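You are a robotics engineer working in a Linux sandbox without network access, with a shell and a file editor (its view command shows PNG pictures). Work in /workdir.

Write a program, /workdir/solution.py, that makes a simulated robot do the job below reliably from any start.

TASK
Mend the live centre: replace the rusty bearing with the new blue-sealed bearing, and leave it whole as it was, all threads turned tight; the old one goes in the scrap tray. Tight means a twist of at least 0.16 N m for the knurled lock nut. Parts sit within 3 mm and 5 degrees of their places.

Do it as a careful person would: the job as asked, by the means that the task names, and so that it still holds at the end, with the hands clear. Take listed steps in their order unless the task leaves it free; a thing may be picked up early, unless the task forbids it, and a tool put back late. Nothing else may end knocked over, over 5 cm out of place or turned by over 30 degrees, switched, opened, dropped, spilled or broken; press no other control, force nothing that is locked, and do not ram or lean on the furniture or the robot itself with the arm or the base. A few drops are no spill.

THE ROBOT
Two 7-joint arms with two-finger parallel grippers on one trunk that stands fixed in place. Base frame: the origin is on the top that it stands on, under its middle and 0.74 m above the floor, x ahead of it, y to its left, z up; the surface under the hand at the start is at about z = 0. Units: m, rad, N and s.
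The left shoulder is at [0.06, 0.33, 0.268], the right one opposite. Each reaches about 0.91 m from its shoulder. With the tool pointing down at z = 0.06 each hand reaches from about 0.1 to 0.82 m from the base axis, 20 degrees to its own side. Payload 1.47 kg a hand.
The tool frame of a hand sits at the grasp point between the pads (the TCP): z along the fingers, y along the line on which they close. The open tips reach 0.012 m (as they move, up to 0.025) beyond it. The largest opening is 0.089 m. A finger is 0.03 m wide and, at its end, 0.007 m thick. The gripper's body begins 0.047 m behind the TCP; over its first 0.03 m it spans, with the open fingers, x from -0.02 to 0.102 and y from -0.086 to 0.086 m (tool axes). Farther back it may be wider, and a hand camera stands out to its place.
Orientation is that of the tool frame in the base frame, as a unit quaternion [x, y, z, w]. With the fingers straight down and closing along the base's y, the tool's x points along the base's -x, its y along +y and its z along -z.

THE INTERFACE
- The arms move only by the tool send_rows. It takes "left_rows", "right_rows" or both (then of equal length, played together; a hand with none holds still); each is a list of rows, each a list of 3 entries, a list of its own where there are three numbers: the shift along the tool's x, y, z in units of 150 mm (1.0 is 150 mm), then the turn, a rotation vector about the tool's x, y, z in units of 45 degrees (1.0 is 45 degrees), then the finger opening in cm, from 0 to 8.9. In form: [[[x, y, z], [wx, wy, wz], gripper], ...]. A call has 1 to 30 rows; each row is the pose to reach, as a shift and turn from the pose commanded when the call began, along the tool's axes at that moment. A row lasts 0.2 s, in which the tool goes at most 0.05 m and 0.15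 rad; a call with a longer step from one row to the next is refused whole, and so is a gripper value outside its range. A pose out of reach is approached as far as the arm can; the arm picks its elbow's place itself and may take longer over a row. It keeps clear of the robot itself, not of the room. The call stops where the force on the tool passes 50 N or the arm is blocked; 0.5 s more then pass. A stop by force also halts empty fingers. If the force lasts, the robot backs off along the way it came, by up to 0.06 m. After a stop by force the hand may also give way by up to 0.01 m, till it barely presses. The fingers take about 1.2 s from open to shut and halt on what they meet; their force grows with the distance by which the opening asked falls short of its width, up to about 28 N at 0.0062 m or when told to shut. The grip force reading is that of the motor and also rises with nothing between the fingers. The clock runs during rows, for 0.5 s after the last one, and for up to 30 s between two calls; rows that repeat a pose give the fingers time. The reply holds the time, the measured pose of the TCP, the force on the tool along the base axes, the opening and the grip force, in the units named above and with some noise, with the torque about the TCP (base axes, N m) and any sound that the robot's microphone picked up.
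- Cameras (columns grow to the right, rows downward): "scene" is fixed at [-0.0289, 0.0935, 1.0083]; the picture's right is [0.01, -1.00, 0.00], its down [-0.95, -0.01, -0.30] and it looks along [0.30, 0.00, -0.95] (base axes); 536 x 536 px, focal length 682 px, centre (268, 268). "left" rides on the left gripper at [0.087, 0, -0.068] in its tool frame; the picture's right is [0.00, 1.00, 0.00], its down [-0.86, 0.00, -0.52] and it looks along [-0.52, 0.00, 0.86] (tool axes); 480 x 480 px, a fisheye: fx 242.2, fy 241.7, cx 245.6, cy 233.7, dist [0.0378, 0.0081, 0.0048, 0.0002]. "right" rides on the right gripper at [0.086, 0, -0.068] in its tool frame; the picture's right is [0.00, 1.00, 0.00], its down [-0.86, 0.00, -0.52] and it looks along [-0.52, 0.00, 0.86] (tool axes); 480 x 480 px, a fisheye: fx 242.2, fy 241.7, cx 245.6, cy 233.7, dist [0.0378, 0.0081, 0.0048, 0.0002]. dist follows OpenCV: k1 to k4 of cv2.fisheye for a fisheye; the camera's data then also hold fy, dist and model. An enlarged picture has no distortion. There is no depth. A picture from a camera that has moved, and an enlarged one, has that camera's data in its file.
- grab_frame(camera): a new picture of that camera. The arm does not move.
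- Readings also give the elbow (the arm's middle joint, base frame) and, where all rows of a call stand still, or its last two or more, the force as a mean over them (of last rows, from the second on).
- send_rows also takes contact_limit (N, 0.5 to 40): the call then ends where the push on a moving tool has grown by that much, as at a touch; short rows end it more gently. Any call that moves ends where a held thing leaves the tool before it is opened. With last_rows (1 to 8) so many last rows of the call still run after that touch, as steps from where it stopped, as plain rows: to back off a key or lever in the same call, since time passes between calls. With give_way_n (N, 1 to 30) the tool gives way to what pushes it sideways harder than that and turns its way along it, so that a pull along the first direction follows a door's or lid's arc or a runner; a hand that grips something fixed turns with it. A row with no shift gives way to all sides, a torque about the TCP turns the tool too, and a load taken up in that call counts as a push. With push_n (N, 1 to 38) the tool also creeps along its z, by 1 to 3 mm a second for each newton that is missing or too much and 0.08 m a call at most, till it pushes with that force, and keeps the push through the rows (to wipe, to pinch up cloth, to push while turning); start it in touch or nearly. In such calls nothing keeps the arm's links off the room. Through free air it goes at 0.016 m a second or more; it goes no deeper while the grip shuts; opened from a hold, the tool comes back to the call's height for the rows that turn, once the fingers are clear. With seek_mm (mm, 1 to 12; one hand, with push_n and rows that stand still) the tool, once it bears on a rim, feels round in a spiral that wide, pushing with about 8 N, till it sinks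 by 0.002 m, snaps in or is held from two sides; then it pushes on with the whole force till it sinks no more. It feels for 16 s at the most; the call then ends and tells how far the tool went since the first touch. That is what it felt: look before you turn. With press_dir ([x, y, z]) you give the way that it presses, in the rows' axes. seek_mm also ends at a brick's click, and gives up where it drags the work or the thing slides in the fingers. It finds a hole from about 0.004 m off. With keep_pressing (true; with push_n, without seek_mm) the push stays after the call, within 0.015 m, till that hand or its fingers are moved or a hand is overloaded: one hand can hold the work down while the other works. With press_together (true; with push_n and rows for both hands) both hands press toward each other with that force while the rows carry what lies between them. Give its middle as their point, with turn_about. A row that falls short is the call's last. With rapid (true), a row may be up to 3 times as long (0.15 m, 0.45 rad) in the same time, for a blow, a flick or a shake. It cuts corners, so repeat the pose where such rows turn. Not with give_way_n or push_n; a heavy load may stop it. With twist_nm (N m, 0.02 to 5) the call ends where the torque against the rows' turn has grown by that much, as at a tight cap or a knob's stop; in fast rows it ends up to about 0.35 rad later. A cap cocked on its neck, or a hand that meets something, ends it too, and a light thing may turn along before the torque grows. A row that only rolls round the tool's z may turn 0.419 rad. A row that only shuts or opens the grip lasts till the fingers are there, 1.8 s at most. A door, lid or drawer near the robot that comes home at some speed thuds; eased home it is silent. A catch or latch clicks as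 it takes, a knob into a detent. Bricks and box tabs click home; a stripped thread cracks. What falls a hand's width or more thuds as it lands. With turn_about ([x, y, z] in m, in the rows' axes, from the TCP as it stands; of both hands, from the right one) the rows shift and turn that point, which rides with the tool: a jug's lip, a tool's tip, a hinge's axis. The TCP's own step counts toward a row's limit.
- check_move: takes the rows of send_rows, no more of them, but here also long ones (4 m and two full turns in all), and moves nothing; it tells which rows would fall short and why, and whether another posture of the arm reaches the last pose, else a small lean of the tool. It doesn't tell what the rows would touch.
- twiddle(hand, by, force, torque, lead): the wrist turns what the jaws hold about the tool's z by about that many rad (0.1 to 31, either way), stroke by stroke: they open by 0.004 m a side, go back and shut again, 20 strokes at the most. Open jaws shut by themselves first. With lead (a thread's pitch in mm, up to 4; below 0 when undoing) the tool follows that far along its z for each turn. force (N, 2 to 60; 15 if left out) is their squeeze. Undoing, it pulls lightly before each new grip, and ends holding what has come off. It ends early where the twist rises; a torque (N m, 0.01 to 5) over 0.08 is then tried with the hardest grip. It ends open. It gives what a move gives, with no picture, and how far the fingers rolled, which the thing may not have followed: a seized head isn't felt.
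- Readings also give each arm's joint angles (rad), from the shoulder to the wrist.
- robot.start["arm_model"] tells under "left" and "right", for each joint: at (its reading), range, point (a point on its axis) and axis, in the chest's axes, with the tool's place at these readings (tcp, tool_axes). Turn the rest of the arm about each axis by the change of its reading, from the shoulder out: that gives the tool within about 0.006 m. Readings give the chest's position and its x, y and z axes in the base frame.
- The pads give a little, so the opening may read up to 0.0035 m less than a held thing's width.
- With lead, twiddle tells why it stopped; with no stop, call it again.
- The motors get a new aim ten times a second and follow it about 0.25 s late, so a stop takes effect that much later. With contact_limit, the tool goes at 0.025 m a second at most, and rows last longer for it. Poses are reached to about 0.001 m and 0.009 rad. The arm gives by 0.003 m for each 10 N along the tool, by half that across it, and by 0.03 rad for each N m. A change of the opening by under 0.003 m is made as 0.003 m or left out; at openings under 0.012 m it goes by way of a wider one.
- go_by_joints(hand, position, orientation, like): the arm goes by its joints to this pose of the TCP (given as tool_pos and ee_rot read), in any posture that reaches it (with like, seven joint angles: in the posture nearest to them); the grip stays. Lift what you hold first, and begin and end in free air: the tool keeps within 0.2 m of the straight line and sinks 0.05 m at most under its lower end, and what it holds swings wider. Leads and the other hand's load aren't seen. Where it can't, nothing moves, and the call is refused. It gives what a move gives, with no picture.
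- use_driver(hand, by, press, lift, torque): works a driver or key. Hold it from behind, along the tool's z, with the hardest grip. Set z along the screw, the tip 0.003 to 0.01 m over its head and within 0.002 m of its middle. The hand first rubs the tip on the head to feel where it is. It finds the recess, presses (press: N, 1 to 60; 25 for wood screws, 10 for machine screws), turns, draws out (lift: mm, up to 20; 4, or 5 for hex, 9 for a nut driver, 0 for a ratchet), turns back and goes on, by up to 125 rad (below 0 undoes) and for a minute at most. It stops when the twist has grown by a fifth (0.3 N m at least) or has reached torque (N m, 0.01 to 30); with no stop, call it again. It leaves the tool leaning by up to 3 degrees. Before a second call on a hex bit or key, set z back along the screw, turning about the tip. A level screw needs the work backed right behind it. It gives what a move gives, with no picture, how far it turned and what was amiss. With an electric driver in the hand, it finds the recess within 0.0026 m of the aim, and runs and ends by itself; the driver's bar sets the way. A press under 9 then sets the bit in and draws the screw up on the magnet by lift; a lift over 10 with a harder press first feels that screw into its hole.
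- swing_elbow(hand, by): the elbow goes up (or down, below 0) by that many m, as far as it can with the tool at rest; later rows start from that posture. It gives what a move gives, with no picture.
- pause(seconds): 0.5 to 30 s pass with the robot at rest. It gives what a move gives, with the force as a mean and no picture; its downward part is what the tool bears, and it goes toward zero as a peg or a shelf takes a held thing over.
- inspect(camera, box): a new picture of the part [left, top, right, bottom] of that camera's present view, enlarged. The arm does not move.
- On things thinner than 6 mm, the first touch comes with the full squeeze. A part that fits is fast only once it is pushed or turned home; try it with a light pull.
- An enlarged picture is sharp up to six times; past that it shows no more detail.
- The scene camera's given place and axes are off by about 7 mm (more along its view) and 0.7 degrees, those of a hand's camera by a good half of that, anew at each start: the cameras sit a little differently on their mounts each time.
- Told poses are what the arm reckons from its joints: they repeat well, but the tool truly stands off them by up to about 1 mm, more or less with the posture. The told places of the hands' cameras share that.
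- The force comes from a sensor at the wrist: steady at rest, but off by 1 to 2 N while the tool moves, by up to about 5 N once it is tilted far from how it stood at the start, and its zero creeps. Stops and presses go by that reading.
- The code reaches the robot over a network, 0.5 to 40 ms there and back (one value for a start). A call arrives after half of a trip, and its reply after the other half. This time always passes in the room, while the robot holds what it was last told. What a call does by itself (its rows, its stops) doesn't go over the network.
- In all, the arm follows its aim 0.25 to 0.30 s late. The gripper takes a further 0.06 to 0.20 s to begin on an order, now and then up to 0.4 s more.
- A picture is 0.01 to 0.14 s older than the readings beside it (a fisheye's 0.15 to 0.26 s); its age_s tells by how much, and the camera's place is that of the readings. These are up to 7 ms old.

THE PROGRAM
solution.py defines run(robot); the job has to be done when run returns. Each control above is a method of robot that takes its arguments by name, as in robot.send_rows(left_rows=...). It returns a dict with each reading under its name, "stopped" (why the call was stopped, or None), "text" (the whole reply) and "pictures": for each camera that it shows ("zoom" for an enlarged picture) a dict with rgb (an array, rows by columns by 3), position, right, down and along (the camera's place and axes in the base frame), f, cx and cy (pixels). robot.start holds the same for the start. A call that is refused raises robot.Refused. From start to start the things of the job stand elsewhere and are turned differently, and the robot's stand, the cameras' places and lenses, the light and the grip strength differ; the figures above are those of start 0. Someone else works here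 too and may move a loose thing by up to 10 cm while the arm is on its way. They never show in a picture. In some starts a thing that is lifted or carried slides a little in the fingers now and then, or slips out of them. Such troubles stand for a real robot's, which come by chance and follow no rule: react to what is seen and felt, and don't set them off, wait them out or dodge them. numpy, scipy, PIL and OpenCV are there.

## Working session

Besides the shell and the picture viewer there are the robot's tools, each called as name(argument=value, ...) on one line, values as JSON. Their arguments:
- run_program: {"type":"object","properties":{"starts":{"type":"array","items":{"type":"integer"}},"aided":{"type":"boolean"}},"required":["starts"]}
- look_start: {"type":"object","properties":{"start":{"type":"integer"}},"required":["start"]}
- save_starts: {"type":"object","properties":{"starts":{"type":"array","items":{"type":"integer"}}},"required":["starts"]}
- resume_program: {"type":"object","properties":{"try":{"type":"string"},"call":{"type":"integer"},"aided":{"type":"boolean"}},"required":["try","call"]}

Start 0 reads:
clock: 0.0
left_tool_pos: [0.3521, 0.3003, 0.3729]
left_ee_rot: [0.0, 1.0, 0.0, 0.0]
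left_wrist_force: [0.0, 0.0, 0.0]
left_ft_torque: [0.0, 0.0, 0.0]
left_grip_width: 0.0888
left_grasp_force: 0.2
left_joint angles: [0.845, -0.717, -0.463, 2.154, -0.298, 1.648, -2.681]
left_elbow: [-0.0269, 0.4631, 0.5202]
right_tool_pos: [0.3905, 0.0286, 0.3375]
right_ee_rot: [-0.002, 1.0, 0.0, 0.001]
right_wrist_force: [0.0, 0.0, 0.0]
right_ft_torque: [0.0, 0.0, 0.0]
right_grip_width: 0.0888
right_grasp_force: 0.0
right_joint angles: [-0.028, 0.045, 0.876, 1.693, -0.037, 1.419, -2.292]
right_elbow: [0.1081, -0.291, 0.5589]
chest position: [0.0, -0.0, 0.2682]
chest axes: [[1.0, 0.0, 0.0], [0.0, 1.0, 0.0], [0.0, 0.0, 1.0]]
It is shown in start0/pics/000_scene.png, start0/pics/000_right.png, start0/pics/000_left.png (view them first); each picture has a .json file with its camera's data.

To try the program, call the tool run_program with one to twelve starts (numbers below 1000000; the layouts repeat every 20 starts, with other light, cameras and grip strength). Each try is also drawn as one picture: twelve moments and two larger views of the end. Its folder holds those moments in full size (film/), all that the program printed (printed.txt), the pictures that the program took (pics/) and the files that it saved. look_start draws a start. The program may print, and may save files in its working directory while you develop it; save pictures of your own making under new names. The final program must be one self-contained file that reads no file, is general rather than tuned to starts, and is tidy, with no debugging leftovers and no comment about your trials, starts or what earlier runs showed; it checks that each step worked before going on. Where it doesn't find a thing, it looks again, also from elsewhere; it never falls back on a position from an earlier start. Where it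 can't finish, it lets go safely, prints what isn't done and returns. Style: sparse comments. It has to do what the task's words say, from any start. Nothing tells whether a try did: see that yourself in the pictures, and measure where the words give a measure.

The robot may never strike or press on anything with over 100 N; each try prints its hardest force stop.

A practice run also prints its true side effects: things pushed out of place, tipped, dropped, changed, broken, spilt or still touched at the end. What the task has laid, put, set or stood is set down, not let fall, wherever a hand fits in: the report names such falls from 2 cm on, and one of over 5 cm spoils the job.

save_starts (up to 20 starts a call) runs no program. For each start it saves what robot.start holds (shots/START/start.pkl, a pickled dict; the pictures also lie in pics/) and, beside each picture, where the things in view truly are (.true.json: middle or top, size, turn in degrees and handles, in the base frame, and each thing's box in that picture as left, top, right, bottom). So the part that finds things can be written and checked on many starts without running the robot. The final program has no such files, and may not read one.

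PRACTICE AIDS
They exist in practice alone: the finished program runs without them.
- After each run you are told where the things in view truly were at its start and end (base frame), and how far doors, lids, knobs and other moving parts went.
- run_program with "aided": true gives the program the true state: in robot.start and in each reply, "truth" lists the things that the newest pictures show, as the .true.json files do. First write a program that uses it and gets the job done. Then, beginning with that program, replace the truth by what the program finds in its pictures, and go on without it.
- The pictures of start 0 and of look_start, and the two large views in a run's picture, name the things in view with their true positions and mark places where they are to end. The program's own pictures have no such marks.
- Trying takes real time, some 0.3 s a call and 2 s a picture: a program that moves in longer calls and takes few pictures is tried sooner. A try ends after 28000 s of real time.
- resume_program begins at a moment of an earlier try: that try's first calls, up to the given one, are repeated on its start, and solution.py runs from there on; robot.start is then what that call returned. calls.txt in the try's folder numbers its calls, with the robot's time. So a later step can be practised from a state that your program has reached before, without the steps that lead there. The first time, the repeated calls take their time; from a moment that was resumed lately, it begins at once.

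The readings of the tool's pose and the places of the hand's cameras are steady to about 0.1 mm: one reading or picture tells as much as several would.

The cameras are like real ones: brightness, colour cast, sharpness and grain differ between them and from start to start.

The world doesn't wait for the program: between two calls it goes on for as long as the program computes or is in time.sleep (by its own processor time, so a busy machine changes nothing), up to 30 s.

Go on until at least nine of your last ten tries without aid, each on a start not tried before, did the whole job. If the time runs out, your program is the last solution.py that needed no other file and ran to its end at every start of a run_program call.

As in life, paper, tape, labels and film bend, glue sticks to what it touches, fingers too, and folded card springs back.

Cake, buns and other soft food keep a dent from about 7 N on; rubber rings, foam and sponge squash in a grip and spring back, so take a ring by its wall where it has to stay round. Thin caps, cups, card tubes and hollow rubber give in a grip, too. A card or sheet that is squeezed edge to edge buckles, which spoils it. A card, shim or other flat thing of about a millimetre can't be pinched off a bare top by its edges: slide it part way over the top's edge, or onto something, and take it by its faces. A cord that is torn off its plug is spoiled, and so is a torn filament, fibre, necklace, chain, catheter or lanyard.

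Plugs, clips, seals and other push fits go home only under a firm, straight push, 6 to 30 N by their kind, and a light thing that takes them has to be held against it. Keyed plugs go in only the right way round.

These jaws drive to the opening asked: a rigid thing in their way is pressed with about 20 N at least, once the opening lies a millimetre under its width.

```bash
cd /workdir; ls -laR . | head -50; cat start0/pics/*.json; nproc; free -g; python3 -c "import cv2, scipy, numpy; print(cv2.__version__, scipy.__version__, numpy.__version__)"
```

```text
.:
total 16
drwxr-xr-x  4 agent agent 4096 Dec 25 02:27 .
drwxr-xr-x 22 root  root  4096 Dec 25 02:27 ..
drwxr-xr-x  2 agent agent 4096 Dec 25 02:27 pics
drwxr-xr-x  3 agent agent 4096 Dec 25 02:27 start0

./pics:
total 8
drwxr-xr-x 2 agent agent 4096 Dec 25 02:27 .
drwxr-xr-x 4 agent agent 4096 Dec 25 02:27 ..

./start0:
total 12
drwxr-xr-x 3 agent agent 4096 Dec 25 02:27 .
drwxr-xr-x 4 agent agent 4096 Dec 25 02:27 ..
drwxr-xr-x 2 agent agent 4096 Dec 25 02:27 pics

./start0/pics:
total 972
drwxr-xr-x 2 agent agent   4096 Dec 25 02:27 .
drwxr-xr-x 3 agent agent   4096 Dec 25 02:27 ..
-rw-r--r-- 1 agent agent    270 Jan  1  1970 000_left.json
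-rw-r--r-- 1 agent agent 252717 Jan  1  1970 000_left.png
-rw-r--r-- 1 agent agent    268 Jan  1  1970 000_right.json
-rw-r--r-- 1 agent agent 297157 Jan  1  1970 000_right.png
-rw-r--r-- 1 agent agent    195 Jan  1  1970 000_scene.json
-rw-r--r-- 1 agent agent 418209 Jan  1  1970 000_scene.png
{"position": [0.2649, 0.3009, 0.4405], "right": [0.0005, 1.0, 0.0007], "down": [0.8565, -0.0008, 0.5163], "along": [0.5163, 0.0004, -0.8565], "f": 242.2, "cx": 245.6, "cy": 233.7, "fy": 241.7, "dist": [0.0378, 0.0081, 0.0048, 0.0002], "model": "fisheye", "age_s": 0.167}{"position": [0.3039, 0.028, 0.4051], "right": [-0.0033, 1.0, 0.0003], "down": [0.8556, 0.0026, 0.5176], "along": [0.5176, 0.002, -0.8556], "f": 242.2, "cx": 245.6, "cy": 233.7, "fy": 241.7, "dist": [0.0378, 0.0081, 0.0048, 0.0002], "model": "fisheye", "age_s": 0.202}{"position": [-0.0289, 0.0935, 1.0083], "right": [0.0064, -1.0, 0.0], "down": [-0.9529, -0.0061, -0.3031], "along": [0.3031, 0.0019, -0.953], "f": 681.9, "cx": 268.0, "cy": 268.0, "age_s": 0.112}2
               total        used        free      shared  buff/cache   available
Mem:               3           0           3           0           0           3
Swap:              0           0           0
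4.12.0 1.16.1 2.3.5
```

View /workdir/start0/pics/000_scene.png

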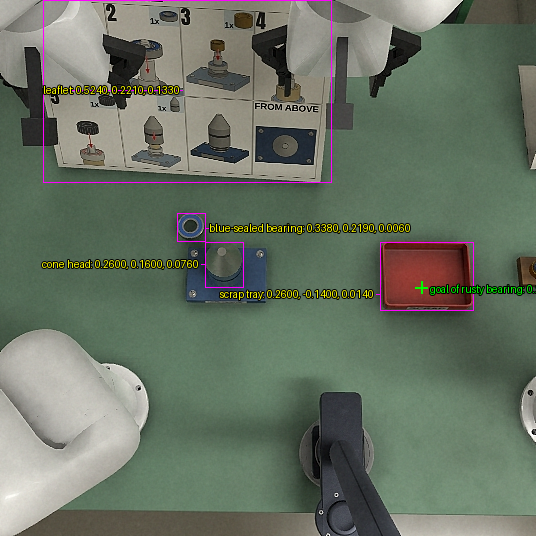

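View /workdir/start0/pics/000_right.png

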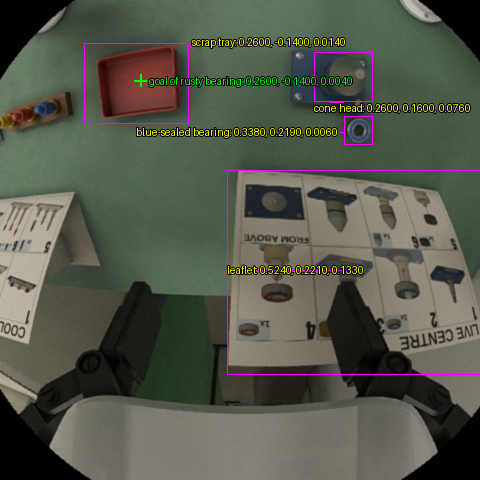

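View /workdir/start0/pics/000_left.png

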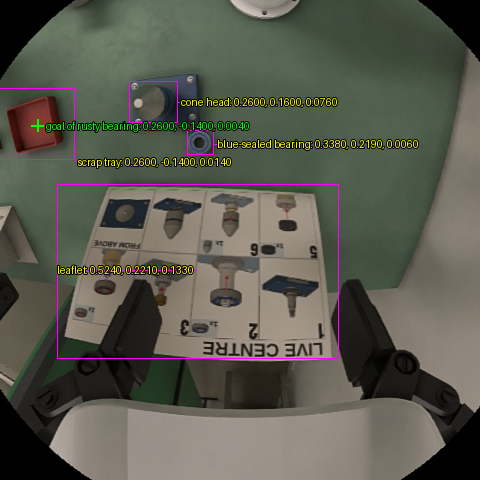

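save_starts(starts=[0,1,2,3,4,5,6,7,8,9,10,11,12,13,14,15,16,17,18,19])

```text
shots/0: start.pkl, pics/000_scene.true.json, pics/000_right.true.json, pics/000_left.true.json
shots/1: start.pkl, pics/000_scene.true.json, pics/000_right.true.json, pics/000_left.true.json
shots/2: start.pkl, pics/000_scene.true.json, pics/000_right.true.json, pics/000_left.true.json
shots/3: start.pkl, pics/000_scene.true.json, pics/000_right.true.json, pics/000_left.true.json
shots/4: start.pkl, pics/000_scene.true.json, pics/000_right.true.json, pics/000_left.true.json
shots/5: start.pkl, pics/000_scene.true.json, pics/000_right.true.json, pics/000_left.true.json
shots/6: start.pkl, pics/000_scene.true.json, pics/000_right.true.json, pics/000_left.true.json
shots/7: start.pkl, pics/000_scene.true.json, pics/000_right.true.json, pics/000_left.true.json
shots/8: start.pkl, pics/000_scene.true.json, pics/000_right.true.json, pics/000_left.true.json
shots/9: start.pkl, pics/000_scene.true.json, pics/000_right.true.json, pics/000_left.true.json
shots/10: start.pkl, pics/000_scene.true.json, pics/000_right.true.json, pics/000_left.true.json
shots/11: start.pkl, pics/000_scene.true.json, pics/000_right.true.json, pics/000_left.true.json
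shots/12: start.pkl, pics/000_scene.true.json, pics/000_right.true.json, pics/000_left.true.json
shots/13: start.pkl, pics/000_scene.true.json, pics/000_right.true.json, pics/000_left.true.json
shots/14: start.pkl, pics/000_scene.true.json, pics/000_right.true.json, pics/000_left.true.json
shots/15: start.pkl, pics/000_scene.true.json, pics/000_right.true.json, pics/000_left.true.json
shots/16: start.pkl, pics/000_scene.true.json, pics/000_right.true.json, pics/000_left.true.json
shots/17: start.pkl, pics/000_scene.true.json, pics/000_right.true.json, pics/000_left.true.json
shots/18: start.pkl, pics/000_scene.true.json, pics/000_right.true.json, pics/000_left.true.json
shots/19: start.pkl, pics/000_scene.true.json, pics/000_right.true.json, pics/000_left.true.json
```

```bash
cd /workdir; ls shots/0 shots/0/pics; cat shots/0/pics/000_scene.true.json; python3 -c "
import pickle
s=pickle.load(open('shots/0/start.pkl','rb'))
for k,v in s.items():
    if k=='pictures':
        for c,p in v.items(): print(c,{a:(b if a!='rgb' else b.shape) for a,b in p.items()})
    else: print(k,v)
"
python3 -c "
import cv2, numpy as np
ims=[cv2.imread(f'shots/{i}/pics/000_scene.png') for i in range(20)]
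for k in range(0,20,6):
    a=ims[k:k+6]
    while len(a)<6: a.append(np.zeros_like(ims[0]))
    cv2.imwrite(f'pics/m{k//6}.png',np.vstack([np.hstack(a[:3]),np.hstack(a[3:])]))
"
```

```text
shots/0:
pics
start.pkl

shots/0/pics:
000_left.json
000_left.png
000_left.true.json
000_right.json
000_right.png
000_right.true.json
000_scene.json
000_scene.png
000_scene.true.json
{"time_s": 0.0, "things": [{"name": "blue-sealed bearing", "centre": [0.338, 0.219, 0.006], "size": [0.042, 0.042, 0.012], "yaw": 20.0, "tilt": 0, "foot_top_z": [0.0, 0.012], "box": [177, 213, 205, 241]}, {"name": "cone head", "centre": [0.26, 0.16, 0.076], "size": [0.052, 0.052, 0.089], "yaw": -90.0, "tilt": 0, "foot_top_z": [0.032, 0.121], "box": [205, 242, 243, 287]}, {"name": "centre scrap", "top": [0.26, -0.14, 0.004], "size": [0.124, 0.094], "yaw": -90.0}, {"name": "leaflet", "centre": [0.524, 0.221, 0.133], "size": [0.42, 0.193, 0.265], "yaw": -93.0, "tilt": 0, "foot_top_z": [0.0, 0.265], "box": [43, 0, 331, 182]}, {"name": "scrap tray", "centre": [0.26, -0.14, 0.014], "size": [0.13, 0.1, 0.028], "yaw": -90.0, "tilt": 0, "foot_top_z": [0.0, 0.028], "box": [380, 242, 473, 310]}]}stopped None
text clock: 0.0
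left_tool_pos: [0.3521, 0.3003, 0.3729]
left_ee_rot: [0.0, 1.0, 0.0, 0.0]
left_wrist_force: [0.0, 0.0, 0.0]
left_ft_torque: [0.0, 0.0, 0.0]
left_grip_width: 0.0888
left_grasp_force: 0.2
left_joint angles: [0.845, -0.717, -0.463, 2.154, -0.298, 1.648, -2.681]
left_elbow: [-0.0269, 0.4631, 0.5202]
right_tool_pos: [0.3905, 0.0286, 0.3375]
right_ee_rot: [-0.002, 1.0, 0.0, 0.001]
right_wrist_force: [0.0, 0.0, 0.0]
right_ft_torque: [0.0, 0.0, 0.0]
right_grip_width: 0.0888
right_grasp_force: 0.0
right_joint angles: [-0.028, 0.045, 0.876, 1.693, -0.037, 1.419, -2.292]
right_elbow: [0.1081, -0.291, 0.5589]
chest position: [0.0, -0.0, 0.2682]
chest axes: [[1.0, 0.0, 0.0], [0.0, 1.0, 0.0], [0.0, 0.0, 1.0]]
clock 0.0
left_tool_pos [0.3521, 0.3003, 0.3729]
left_ee_rot [0.0, 1.0, 0.0, 0.0]
left_wrist_force [0.0, 0.0, 0.0]
left_ft_torque [0.0, 0.0, 0.0]
left_grip_width 0.0888
left_grasp_force 0.2
left_joint angles [0.845, -0.717, -0.463, 2.154, -0.298, 1.648, -2.681]
left_elbow [-0.0269, 0.4631, 0.5202]
right_tool_pos [0.3905, 0.0286, 0.3375]
right_ee_rot [-0.002, 1.0, 0.0, 0.001]
right_wrist_force [0.0, 0.0, 0.0]
right_ft_torque [0.0, 0.0, 0.0]
right_grip_width 0.0888
right_grasp_force 0.0
right_joint angles [-0.028, 0.045, 0.876, 1.693, -0.037, 1.419, -2.292]
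right_elbow [0.1081, -0.291, 0.5589]
chest position [0.0, -0.0, 0.2682]
chest axes [[1.0, 0.0, 0.0], [0.0, 1.0, 0.0], [0.0, 0.0, 1.0]]
scene {'position': array([-0.0289,  0.0935,  1.0083]), 'right': array([ 0.0064, -1.    ,  0.    ]), 'down': array([-0.9529, -0.0061, -0.3031]), 'along': array([ 0.3031,  0.0019, -0.953 ]), 'f': 681.9, 'cx': 268.0, 'cy': 268.0, 'age_s': 0.112, 'rgb': (536, 536, 3)}
right {'position': array([0.3039, 0.028 , 0.4051]), 'right': array([-3.3e-03,  1.0e+00,  3.0e-04]), 'down': array([0.8556, 0.0026, 0.5176]), 'along': array([ 0.5176,  0.002 , -0.8556]), 'f': 242.2, 'cx': 245.6, 'cy': 233.7, 'fy': 241.7, 'dist': array([0.0378, 0.0081, 0.0048, 0.0002]), 'model': 'fisheye', 'age_s': 0.202, 'rgb': (480, 480, 3)}
left {'position': array([0.2649, 0.3009, 0.4405]), 'right': array([5.e-04, 1.e+00, 7.e-04]), 'down': array([ 8.565e-01, -8.000e-04,  5.163e-01]), 'along': array([ 5.163e-01,  4.000e-04, -8.565e-01]), 'f': 242.2, 'cx': 245.6, 'cy': 233.7, 'fy': 241.7, 'dist': array([0.0378, 0.0081, 0.0048, 0.0002]), 'model': 'fisheye', 'age_s': 0.167, 'rgb': (480, 480, 3)}
arm_model {'left': {'at': [0.84439, -0.71733, -0.46286, 2.15356, -0.2988, 1.64724, -2.6803], 'range': [[-3.05433, 3.05433], [-2.02458, 2.05949], [-3.05433, 3.05433], [-0.05236, 3.15905], [-3.05433, 3.05433], [-1.65806, 3.10669], [-3.05433, 3.05433]], 'point': [[0.06, 0.33, 0.0], [0.06, 0.33, 0.0], [-0.0679, 0.474, 0.2208], [-0.0269, 0.4631, 0.2517], [0.284, 0.3341, 0.3517], [0.284, 0.3341, 0.3517], [0.3521, 0.3002, 0.2547]], 'axis': [[0.0, 0.0, -1.0], [0.7476, 0.6642, 0.0], [0.4366, -0.4914, -0.7536], [0.4454, 0.8459, -0.2935], [-0.8929, 0.4437, -0.0763], [0.445, 0.8955, -0.0001], [0.0001, 0.0001, 1.0]], 'slides': [False, False, False, False, False, False, False], 'tcp': [0.3521, 0.3002, 0.1049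], 'tool_axes': [[-1.0, -0.0001, 0.0001], [-0.0001, 1.0, -0.0001], [-0.0001, -0.0001, -1.0]]}, 'right': {'at': [-0.02775, 0.04608, 0.87685, 1.6921, -0.03735, 1.41913, -2.29109], 'range': [[-3.05433, 3.05433], [-2.02458, 2.05949], [-3.05433, 3.05433], [-0.05236, 3.15905], [-3.05433, 3.05433], [-1.65806, 3.10669], [-3.05433, 3.05433]], 'point': [[0.06, -0.33, 0.0], [0.06, -0.33, 0.0], [0.0735, -0.3304, 0.2927], [0.1081, -0.291, 0.2912], [0.3403, -0.0287, 0.3163], [0.3403, -0.0287, 0.3163], [0.3904, 0.0286, 0.2194]], 'axis': [[0.0, 0.0, 1.0], [0.0277, 0.9996, 0.0], [0.046, -0.0013, 0.9989], [-0.7499, 0.6606, 0.0354], [0.6495, 0.7454, -0.1502], [-0.7541, 0.6568, -0.0015], [0.0017, -0.0004, -1.0]], 'slides': [False, False, False, False, False, False, False], 'tcp': [0.3907, 0.0285, 0.0696], 'tool_axes': [[-1.0, -0.0038, -0.0017], [-0.0038, 1.0, -0.0004], [0.0017, -0.0004, -1.0]]}}
```

View /workdir/pics/m0.png

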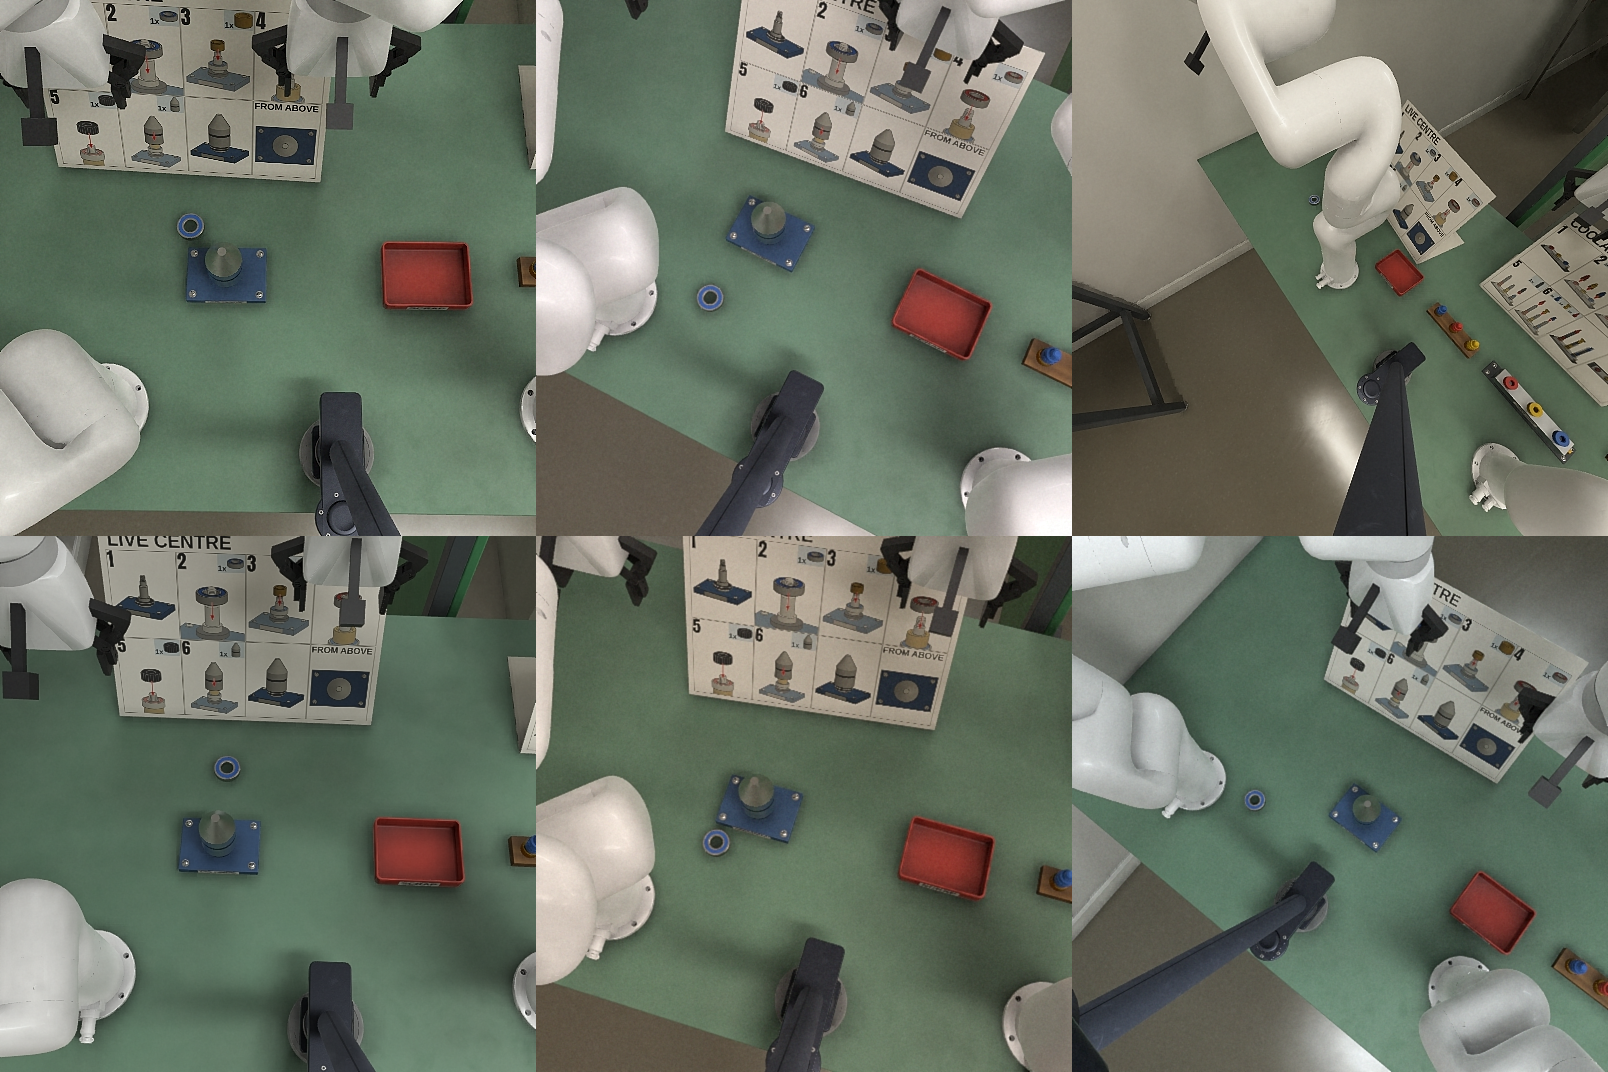

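View /workdir/pics/m1.png

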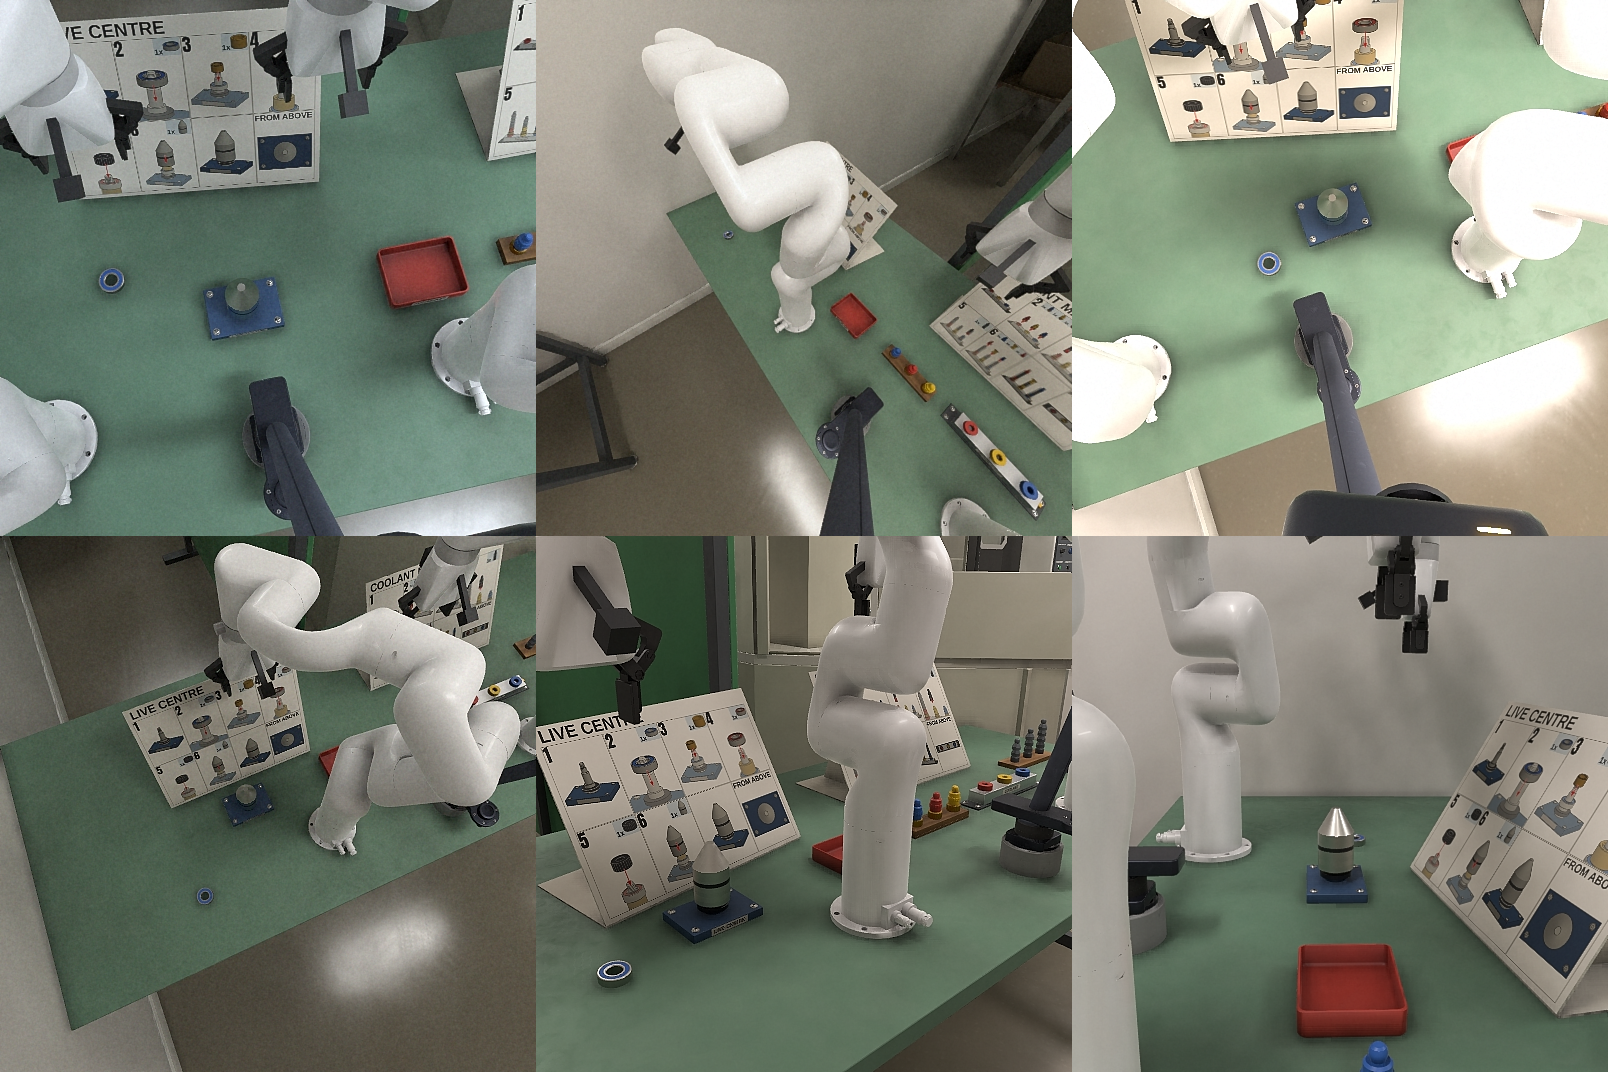

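View /workdir/pics/m2.png

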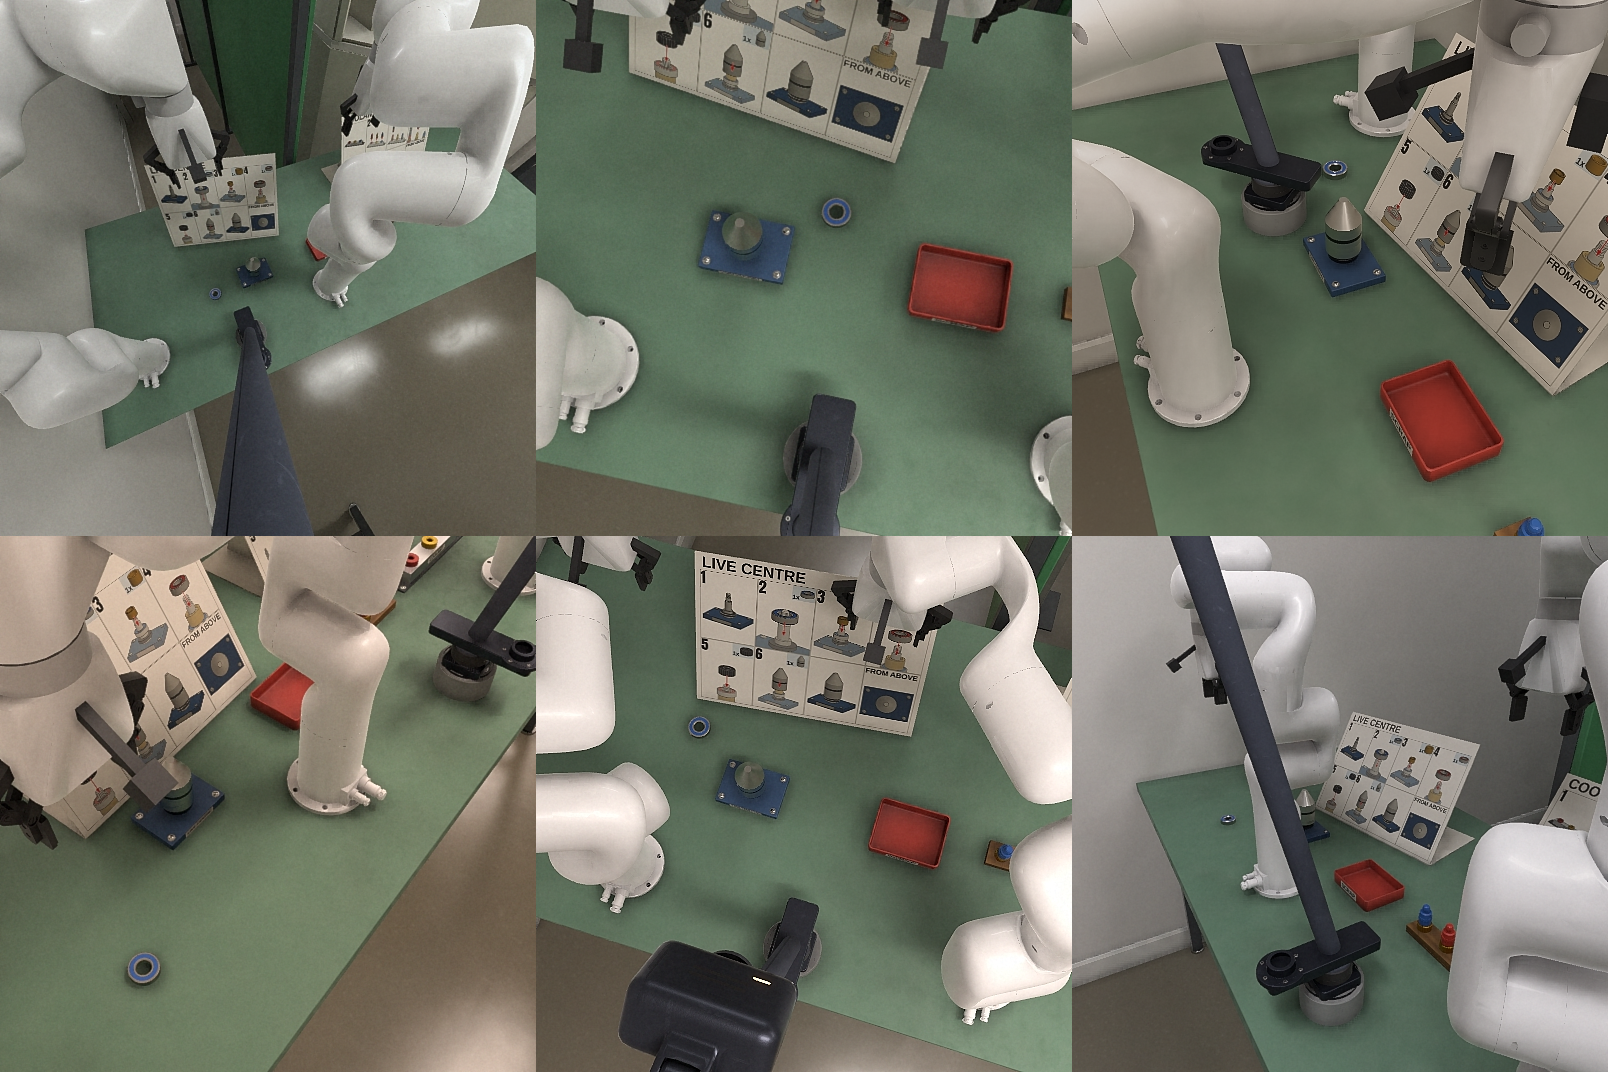

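View /workdir/pics/m3.png

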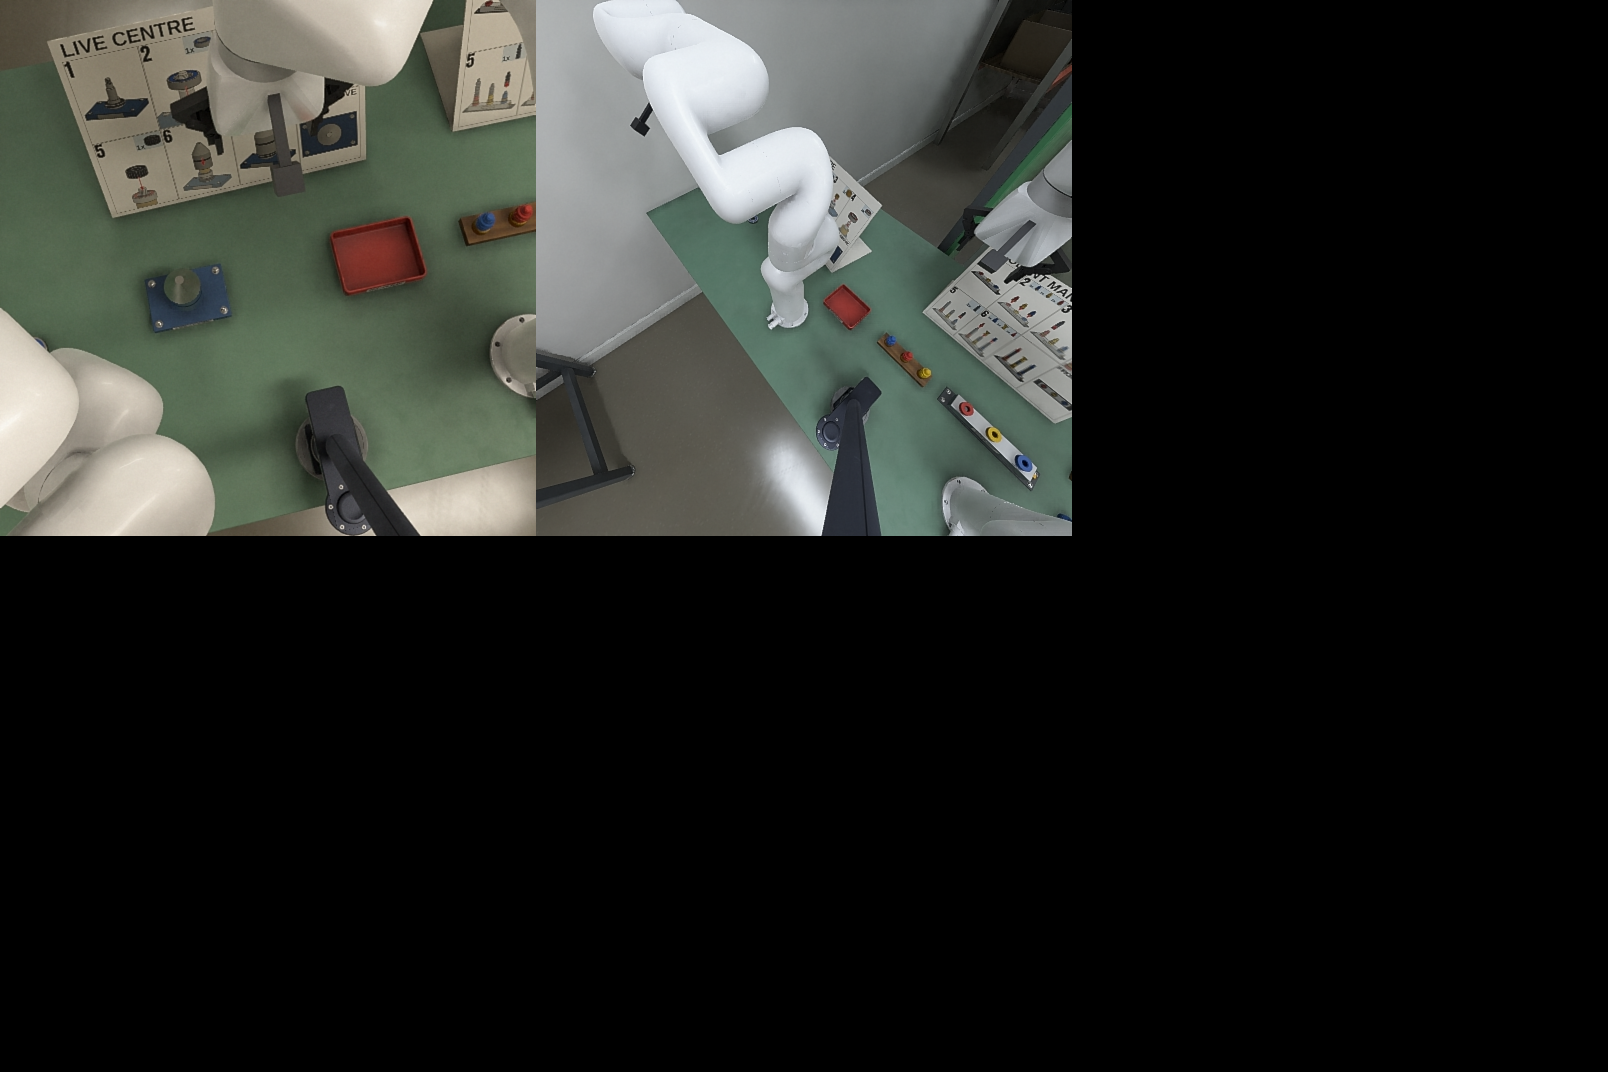

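```bash
cd /workdir; python3 -c "
import pickle, json, numpy as np
for i in range(20):
    s=pickle.load(open(f'shots/{i}/start.pkl','rb'))
    T={}
    seen={}
    for c in ['scene','left','right']:
        for t in json.load(open(f'shots/{i}/pics/000_{c}.true.json'))['things']:
            T[t['name']]=t; seen.setdefault(t['name'],[]).append(c[0])
    print('==',i,'L',s['left_tool_pos'],s['left_ee_rot'],'R',s['right_tool_pos'],s['right_ee_rot'],'sh',s['arm_model']['left']['point'][0],s['arm_model']['right']['point'][0],s['chest position'],'cam',s['pictures']['scene']['position'],s['pictures']['scene']['f'])
    for n,t in T.items():
        if n!='centre scrap': print('    ',n,t.get('centre',t.get('top')),t['yaw'],''.join(seen[n]))
"

```

```text
== 0 L [0.3521, 0.3003, 0.3729] [0.0, 1.0, 0.0, 0.0] R [0.3905, 0.0286, 0.3375] [-0.002, 1.0, 0.0, 0.001] sh [0.06, 0.33, 0.0] [0.06, -0.33, 0.0] [0.0, -0.0, 0.2682] cam [-0.0289  0.0935  1.0083] 681.9
     blue-sealed bearing [0.338, 0.219, 0.006] 20.0 slr
     cone head [0.26, 0.16, 0.076] -90.0 slr
     leaflet [0.524, 0.221, 0.133] -93.0 slr
     scrap tray [0.26, -0.14, 0.014] -90.0 slr
== 1 L [0.3676, 0.4323, 0.3226] [0.0, 1.0, 0.0, 0.0] R [0.4617, 0.0305, 0.3374] [0.0, 1.0, 0.0, 0.0] sh [0.06, 0.33, 0.0] [0.06, -0.33, 0.0] [-0.0001, -0.0, 0.2681] cam [-0.0047 -0.0191  1.0261] 655.3
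     blue-sealed bearing [0.122, 0.196, 0.006] -32.0 slr
     cone head [0.26, 0.16, 0.076] -90.0 slr
     leaflet [0.501, 0.111, 0.133] -85.0 slr
     scrap tray [0.26, -0.14, 0.014] -90.0 slr
== 2 L [0.0681, 0.7307, 0.3825] [0.0, 1.0, 0.0, -0.001] R [0.4625, 0.0145, 0.3212] [0.0, 1.0, 0.0, 0.0] sh [0.06, 0.33, 0.0] [0.06, -0.33, 0.0] [-0.0001, -0.0001, 0.268] cam [-0.1232  0.0512  0.7777] 254.2
     blue-sealed bearing [0.15, 0.621, 0.006] 136.0 slr
     cone head [0.21, 0.51, 0.076] -90.0 slr
     leaflet [0.414, 0.388, 0.133] -100.0 ssllrr
     blue valve [0.22, 0.04, 0.038] -90.0 slr
     red valve [0.22, -0.02, 0.038] -90.0 slr
     yellow valve [0.22, -0.08, 0.038] -90.0 slr
     valve block [0.22, -0.02, 0.008] -90.0 slr
     scrap tray [0.21, 0.21, 0.014] -90.0 slr
== 3 L [0.3399, 0.314, 0.3697] [0.0, 1.0, 0.0, -0.001] R [0.4626, 0.0079, 0.3368] [0.0, 1.0, 0.0, 0.0] sh [0.06, 0.33, 0.0] [0.06, -0.33, 0.0] [-0.0001, -0.0001, 0.2678] cam [-0.0783  0.0727  0.9511] 659.2
     blue-sealed bearing [0.392, 0.158, 0.006] -57.0 slr
     cone head [0.26, 0.16, 0.076] -90.0 slr
     leaflet [0.581, 0.134, 0.133] -90.0 slr
     scrap tray [0.26, -0.14, 0.014] -90.0 slr
== 4 L [0.3754, 0.3734, 0.3359] [0.001, 1.0, 0.0, 0.0] R [0.4619, -0.0307, 0.334] [0.0, 1.0, -0.001, 0.001] sh [0.06, 0.33, 0.0] [0.06, -0.33, 0.0] [0.0002, -0.0, 0.2679] cam [-0.0603 -0.0107  0.9718] 636.7
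     blue-sealed bearing [0.187, 0.207, 0.006] 82.0 slr
     cone head [0.26, 0.16, 0.076] -90.0 slr
     leaflet [0.547, 0.143, 0.133] -83.0 slr
     scrap tray [0.26, -0.14, 0.014] -90.0 slr
== 5 L [0.3741, 0.115, 0.3766] [0.001, 1.0, 0.0, 0.0] R [0.3505, -0.1749, 0.3996] [0.001, 1.0, 0.0, 0.0] sh [0.06, 0.33, 0.0] [0.06, -0.33, 0.0] [-0.0001, -0.0, 0.2681] cam [ 0.0052 -0.097   1.0439] 533.2
     blue-sealed bearing [0.102, 0.205, 0.006] 125.0 slr
     cone head [0.21, 0.01, 0.076] -90.0 slr
     leaflet [0.508, 0.06, 0.133] -85.0 slr
     scrap tray [0.21, -0.29, 0.014] -90.0 slr
== 6 L [0.352, 0.1713, 0.3232] [0.0, 1.0, -0.001, 0.0] R [0.3693, -0.1313, 0.3605] [0.0, 1.0, -0.001, 0.001] sh [0.06, 0.33, 0.0] [0.06, -0.33, 0.0] [0.0, 0.0, 0.2679] cam [-0.0689  0.031   0.9854] 620.0
     blue-sealed bearing [0.3, 0.215, 0.006] 130.0 slr
     cone head [0.21, 0.01, 0.076] -90.0 slr
     leaflet [0.532, 0.034, 0.133] -97.0 slr
     scrap tray [0.21, -0.29, 0.014] -90.0 slr
== 7 L [0.0684, 0.731, 0.3653] [0.0, 1.0, 0.001, 0.0] R [0.3181, 0.04, 0.3919] [0.001, 1.0, 0.0, 0.001] sh [0.06, 0.33, 0.0] [0.06, -0.33, 0.0] [0.0001, -0.0001, 0.268] cam [-0.1151  0.0594  0.7883] 239.3
     blue-sealed bearing [0.038, 0.796, 0.006] -71.0 slr
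     cone head [0.21, 0.51, 0.076] -90.0 slr
     blue valve [0.22, 0.04, 0.038] -90.0 slr
     red valve [0.22, -0.02, 0.038] -90.0 slr
     yellow valve [0.22, -0.08, 0.038] -90.0 slr
     valve block [0.22, -0.02, 0.008] -90.0 slr
     leaflet [0.489, -0.18, 0.133] -90.0 slr
     scrap tray [0.21, 0.21, 0.014] -90.0 slr
== 8 L [0.3874, -0.0556, 0.3296] [-0.001, 1.0, -0.001, -0.001] R [0.3964, -0.5122, 0.3093] [-0.001, 1.0, 0.0, 0.0] sh [0.06, 0.33, 0.0] [0.06, -0.33, 0.0] [-0.0001, 0.0, 0.268] cam [-0.0279 -0.0192  1.0253] 579.5
     blue-sealed bearing [0.163, 0.048, 0.006] -150.0 slr
     cone head [0.21, -0.09, 0.076] -90.0 slr
     leaflet [0.489, -0.78, 0.133] -90.0 ssllrr
     blue valve [0.22, -0.56, 0.038] -90.0 slr
     red valve [0.22, -0.62, 0.038] -90.0 slr
     valve block [0.22, -0.62, 0.008] -90.0 slr
     yellow valve [0.22, -0.68, 0.038] -90.0 slr
     scrap tray [0.21, -0.39, 0.014] -90.0 slr
== 9 L [0.3413, 0.4323, 0.3472] [0.001, 1.0, 0.002, -0.001] R [0.3185, 0.0356, 0.3755] [0.0, 1.0, 0.0, 0.0] sh [0.06, 0.33, 0.0] [0.06, -0.33, 0.0] [-0.0, 0.0001, 0.268] cam [-0.1498  0.6068  1.061 ] 412.5
     blue-sealed bearing [0.028, 0.704, 0.006] 102.0 slr
     cone head [0.21, 0.51, 0.076] -90.0 slr
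     leaflet [0.489, -0.18, 0.133] -90.0 ssllrr
     blue valve [0.22, 0.04, 0.038] -90.0 slr
     red valve [0.22, -0.02, 0.038] -90.0 slr
     yellow valve [0.22, -0.08, 0.038] -90.0 slr
     valve block [0.22, -0.02, 0.008] -90.0 slr
     scrap tray [0.21, 0.21, 0.014] -90.0 slr
== 10 L [0.0687, 0.7303, 0.3579] [0.0, 1.0, 0.0, 0.0] R [0.3143, 0.0627, 0.3999] [-0.001, 1.0, 0.001, 0.0] sh [0.06, 0.33, 0.0] [0.06, -0.33, 0.0] [0.0, -0.0, 0.268] cam [-0.4831  0.9549  0.4858] 640.2
     blue-sealed bearing [0.169, 0.684, 0.006] -178.0 slr
     cone head [0.21, 0.51, 0.076] -90.0 slr
     blue valve [0.22, 0.04, 0.038] -90.0 slr
     red valve [0.22, -0.02, 0.038] -90.0 slr
     yellow valve [0.22, -0.08, 0.038] -90.0 slr
     valve block [0.22, -0.02, 0.008] -90.0 slr
     scrap tray [0.21, 0.21, 0.014] -90.0 slr
     leaflet [0.489, -0.18, 0.133] -90.0 slr
== 11 L [0.42, 0.5065, 0.3451] [0.0, 1.0, -0.001, 0.0] R [0.3173, 0.0445, 0.3873] [0.0, 1.0, 0.0, 0.0] sh [0.06, 0.33, 0.0] [0.06, -0.33, 0.0] [-0.0002, -0.0001, 0.268] cam [ 0.2191 -0.7057  0.3375] 621.3
     blue-sealed bearing [0.302, 0.372, 0.006] 137.0 slr
     cone head [0.26, 0.16, 0.076] -90.0 slr
     leaflet [0.513, 0.044, 0.133] -80.0 slr
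     scrap tray [0.26, -0.14, 0.014] -90.0 slr
== 12 L [0.3194, -0.0232, 0.4061] [0.0, 1.0, 0.001, 0.001] R [0.3708, -0.5007, 0.3609] [0.0, 1.0, 0.0, 0.0] sh [0.06, 0.33, 0.0] [0.06, -0.33, 0.0] [-0.0002, 0.0001, 0.2679] cam [-0.1028 -0.0232  0.7767] 222.2
     blue-sealed bearing [0.186, 0.07, 0.006] 159.0 slr
     cone head [0.21, -0.09, 0.076] -90.0 slr
     leaflet [0.489, -0.78, 0.133] -90.0 ssllrr
     blue valve [0.22, -0.56, 0.038] -90.0 slr
     red valve [0.22, -0.62, 0.038] -90.0 slr
     yellow valve [0.22, -0.68, 0.038] -90.0 slr
     valve block [0.22, -0.62, 0.008] -90.0 slr
     scrap tray [0.21, -0.39, 0.014] -90.0 slr
== 13 L [0.3752, 0.2709, 0.3627] [0.0, 1.0, -0.001, 0.0] R [0.4624, -0.02, 0.3198] [0.0, 1.0, 0.0, 0.0] sh [0.06, 0.33, 0.0] [0.06, -0.33, 0.0] [0.0001, 0.0, 0.2681] cam [0.0043 0.0135 1.0071] 736.3
     blue-sealed bearing [0.335, 0.047, 0.006] -162.0 slr
     cone head [0.26, 0.16, 0.076] -90.0 slr
     leaflet [0.554, 0.171, 0.133] -99.0 slr
     scrap tray [0.26, -0.14, 0.014] -90.0 slr
== 14 L [0.4617, 0.0281, 0.3404] [0.0, 1.0, 0.0, 0.0] R [0.3795, -0.3201, 0.3794] [0.0, 1.0, 0.001, 0.0] sh [0.06, 0.33, 0.0] [0.06, -0.33, 0.0] [-0.0, -0.0, 0.268] cam [ 0.4186 -0.7188  0.7056] 688.2
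     blue-sealed bearing [0.044, 0.141, 0.006] 24.0 slr
     cone head [0.141, -0.057, 0.076] -45.0 slr
     leaflet [0.355, 0.022, 0.133] -35.0 slr
     blue valve [0.481, -0.382, 0.038] -45.0 slr
     scrap tray [0.354, -0.269, 0.014] -45.0 slr
     red valve [0.523, -0.424, 0.038] -45.0 slr
     valve block [0.523, -0.424, 0.008] -45.0 slr
     yellow valve [0.566, -0.466, 0.038] -45.0 slr
== 15 L [0.0681, 0.7301, 0.3919] [0.0, 1.0, -0.001, 0.0] R [0.388, 0.053, 0.3494] [0.0, 1.0, 0.0, 0.0] sh [0.06, 0.33, 0.0] [0.06, -0.33, 0.0] [-0.0, 0.0001, 0.268] cam [-0.2668  0.9117  0.8696] 693.4
     blue-sealed bearing [0.075, 0.729, 0.006] -80.0 slr
     cone head [0.21, 0.51, 0.076] -90.0 slr
     blue valve [0.22, 0.04, 0.038] -90.0 slr
     red valve [0.22, -0.02, 0.038] -90.0 slr
     leaflet [0.489, -0.18, 0.133] -90.0 slr
     yellow valve [0.22, -0.08, 0.038] -90.0 slr
     valve block [0.22, -0.02, 0.008] -90.0 slr
     scrap tray [0.21, 0.21, 0.014] -90.0 slr
== 16 L [0.4198, 0.3987, 0.3764] [0.0, 1.0, 0.0, 0.0] R [0.4624, -0.0082, 0.3481] [0.0, 1.0, 0.0, 0.0] sh [0.06, 0.33, 0.0] [0.06, -0.33, 0.0] [0.0002, 0.0001, 0.2681] cam [-0.1027 -0.0641  1.3291] 736.3
     blue-sealed bearing [0.347, 0.297, 0.006] 71.0 slr
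     cone head [0.26, 0.16, 0.076] -90.0 slr
     leaflet [0.521, 0.123, 0.133] -84.0 slr
     scrap tray [0.26, -0.14, 0.014] -90.0 slr
== 17 L [0.0684, 0.7304, 0.3343] [0.0, 1.0, 0.0, 0.0] R [0.3915, 0.0031, 0.3943] [0.0, 1.0, 0.0, 0.0] sh [0.06, 0.33, 0.0] [0.06, -0.33, 0.0] [-0.0, 0.0, 0.268] cam [-0.2493 -0.4353  0.568 ] 446.5
     blue-sealed bearing [0.049, 0.665, 0.006] -160.0 slr
     cone head [0.21, 0.51, 0.076] -90.0 slr
     leaflet [0.489, -0.18, 0.133] -90.0 slr
     red valve [0.22, -0.02, 0.038] -90.0 slr
     blue valve [0.22, 0.04, 0.038] -90.0 slr
     yellow valve [0.22, -0.08, 0.038] -90.0 slr
     valve block [0.22, -0.02, 0.008] -90.0 slr
== 18 L [0.3409, 0.4441, 0.349] [0.0, 1.0, 0.0, 0.0] R [0.3192, 0.0279, 0.4048] [0.0, 1.0, 0.0, 0.0] sh [0.06, 0.33, 0.0] [0.06, -0.33, 0.0] [0.0, 0.0, 0.2682] cam [0.0147 0.0939 1.0285] 678.1
     blue-sealed bearing [0.23, 0.402, 0.006] 118.0 slr
     cone head [0.26, 0.16, 0.076] -90.0 slr
     leaflet [0.516, 0.045, 0.133] -89.0 slr
     scrap tray [0.26, -0.14, 0.014] -90.0 slr
== 19 L [0.0689, 0.7301, 0.3988] [-0.001, 1.0, 0.0, 0.001] R [0.3191, 0.0262, 0.4013] [0.001, 1.0, 0.0, 0.001] sh [0.06, 0.33, 0.0] [0.06, -0.33, 0.0] [0.0001, -0.0001, 0.268] cam [-0.1122  0.055   0.7866] 245.1
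     blue-sealed bearing [0.201, 0.749, 0.006] 92.0 slr
     cone head [0.21, 0.51, 0.076] -90.0 slr
     blue valve [0.22, 0.04, 0.038] -90.0 slr
     red valve [0.22, -0.02, 0.038] -90.0 slr
     yellow valve [0.22, -0.08, 0.038] -90.0 slr
     valve block [0.22, -0.02, 0.008] -90.0 slr
     leaflet [0.489, -0.18, 0.133] -90.0 slr
     scrap tray [0.21, 0.21, 0.014] -90.0 slr
```

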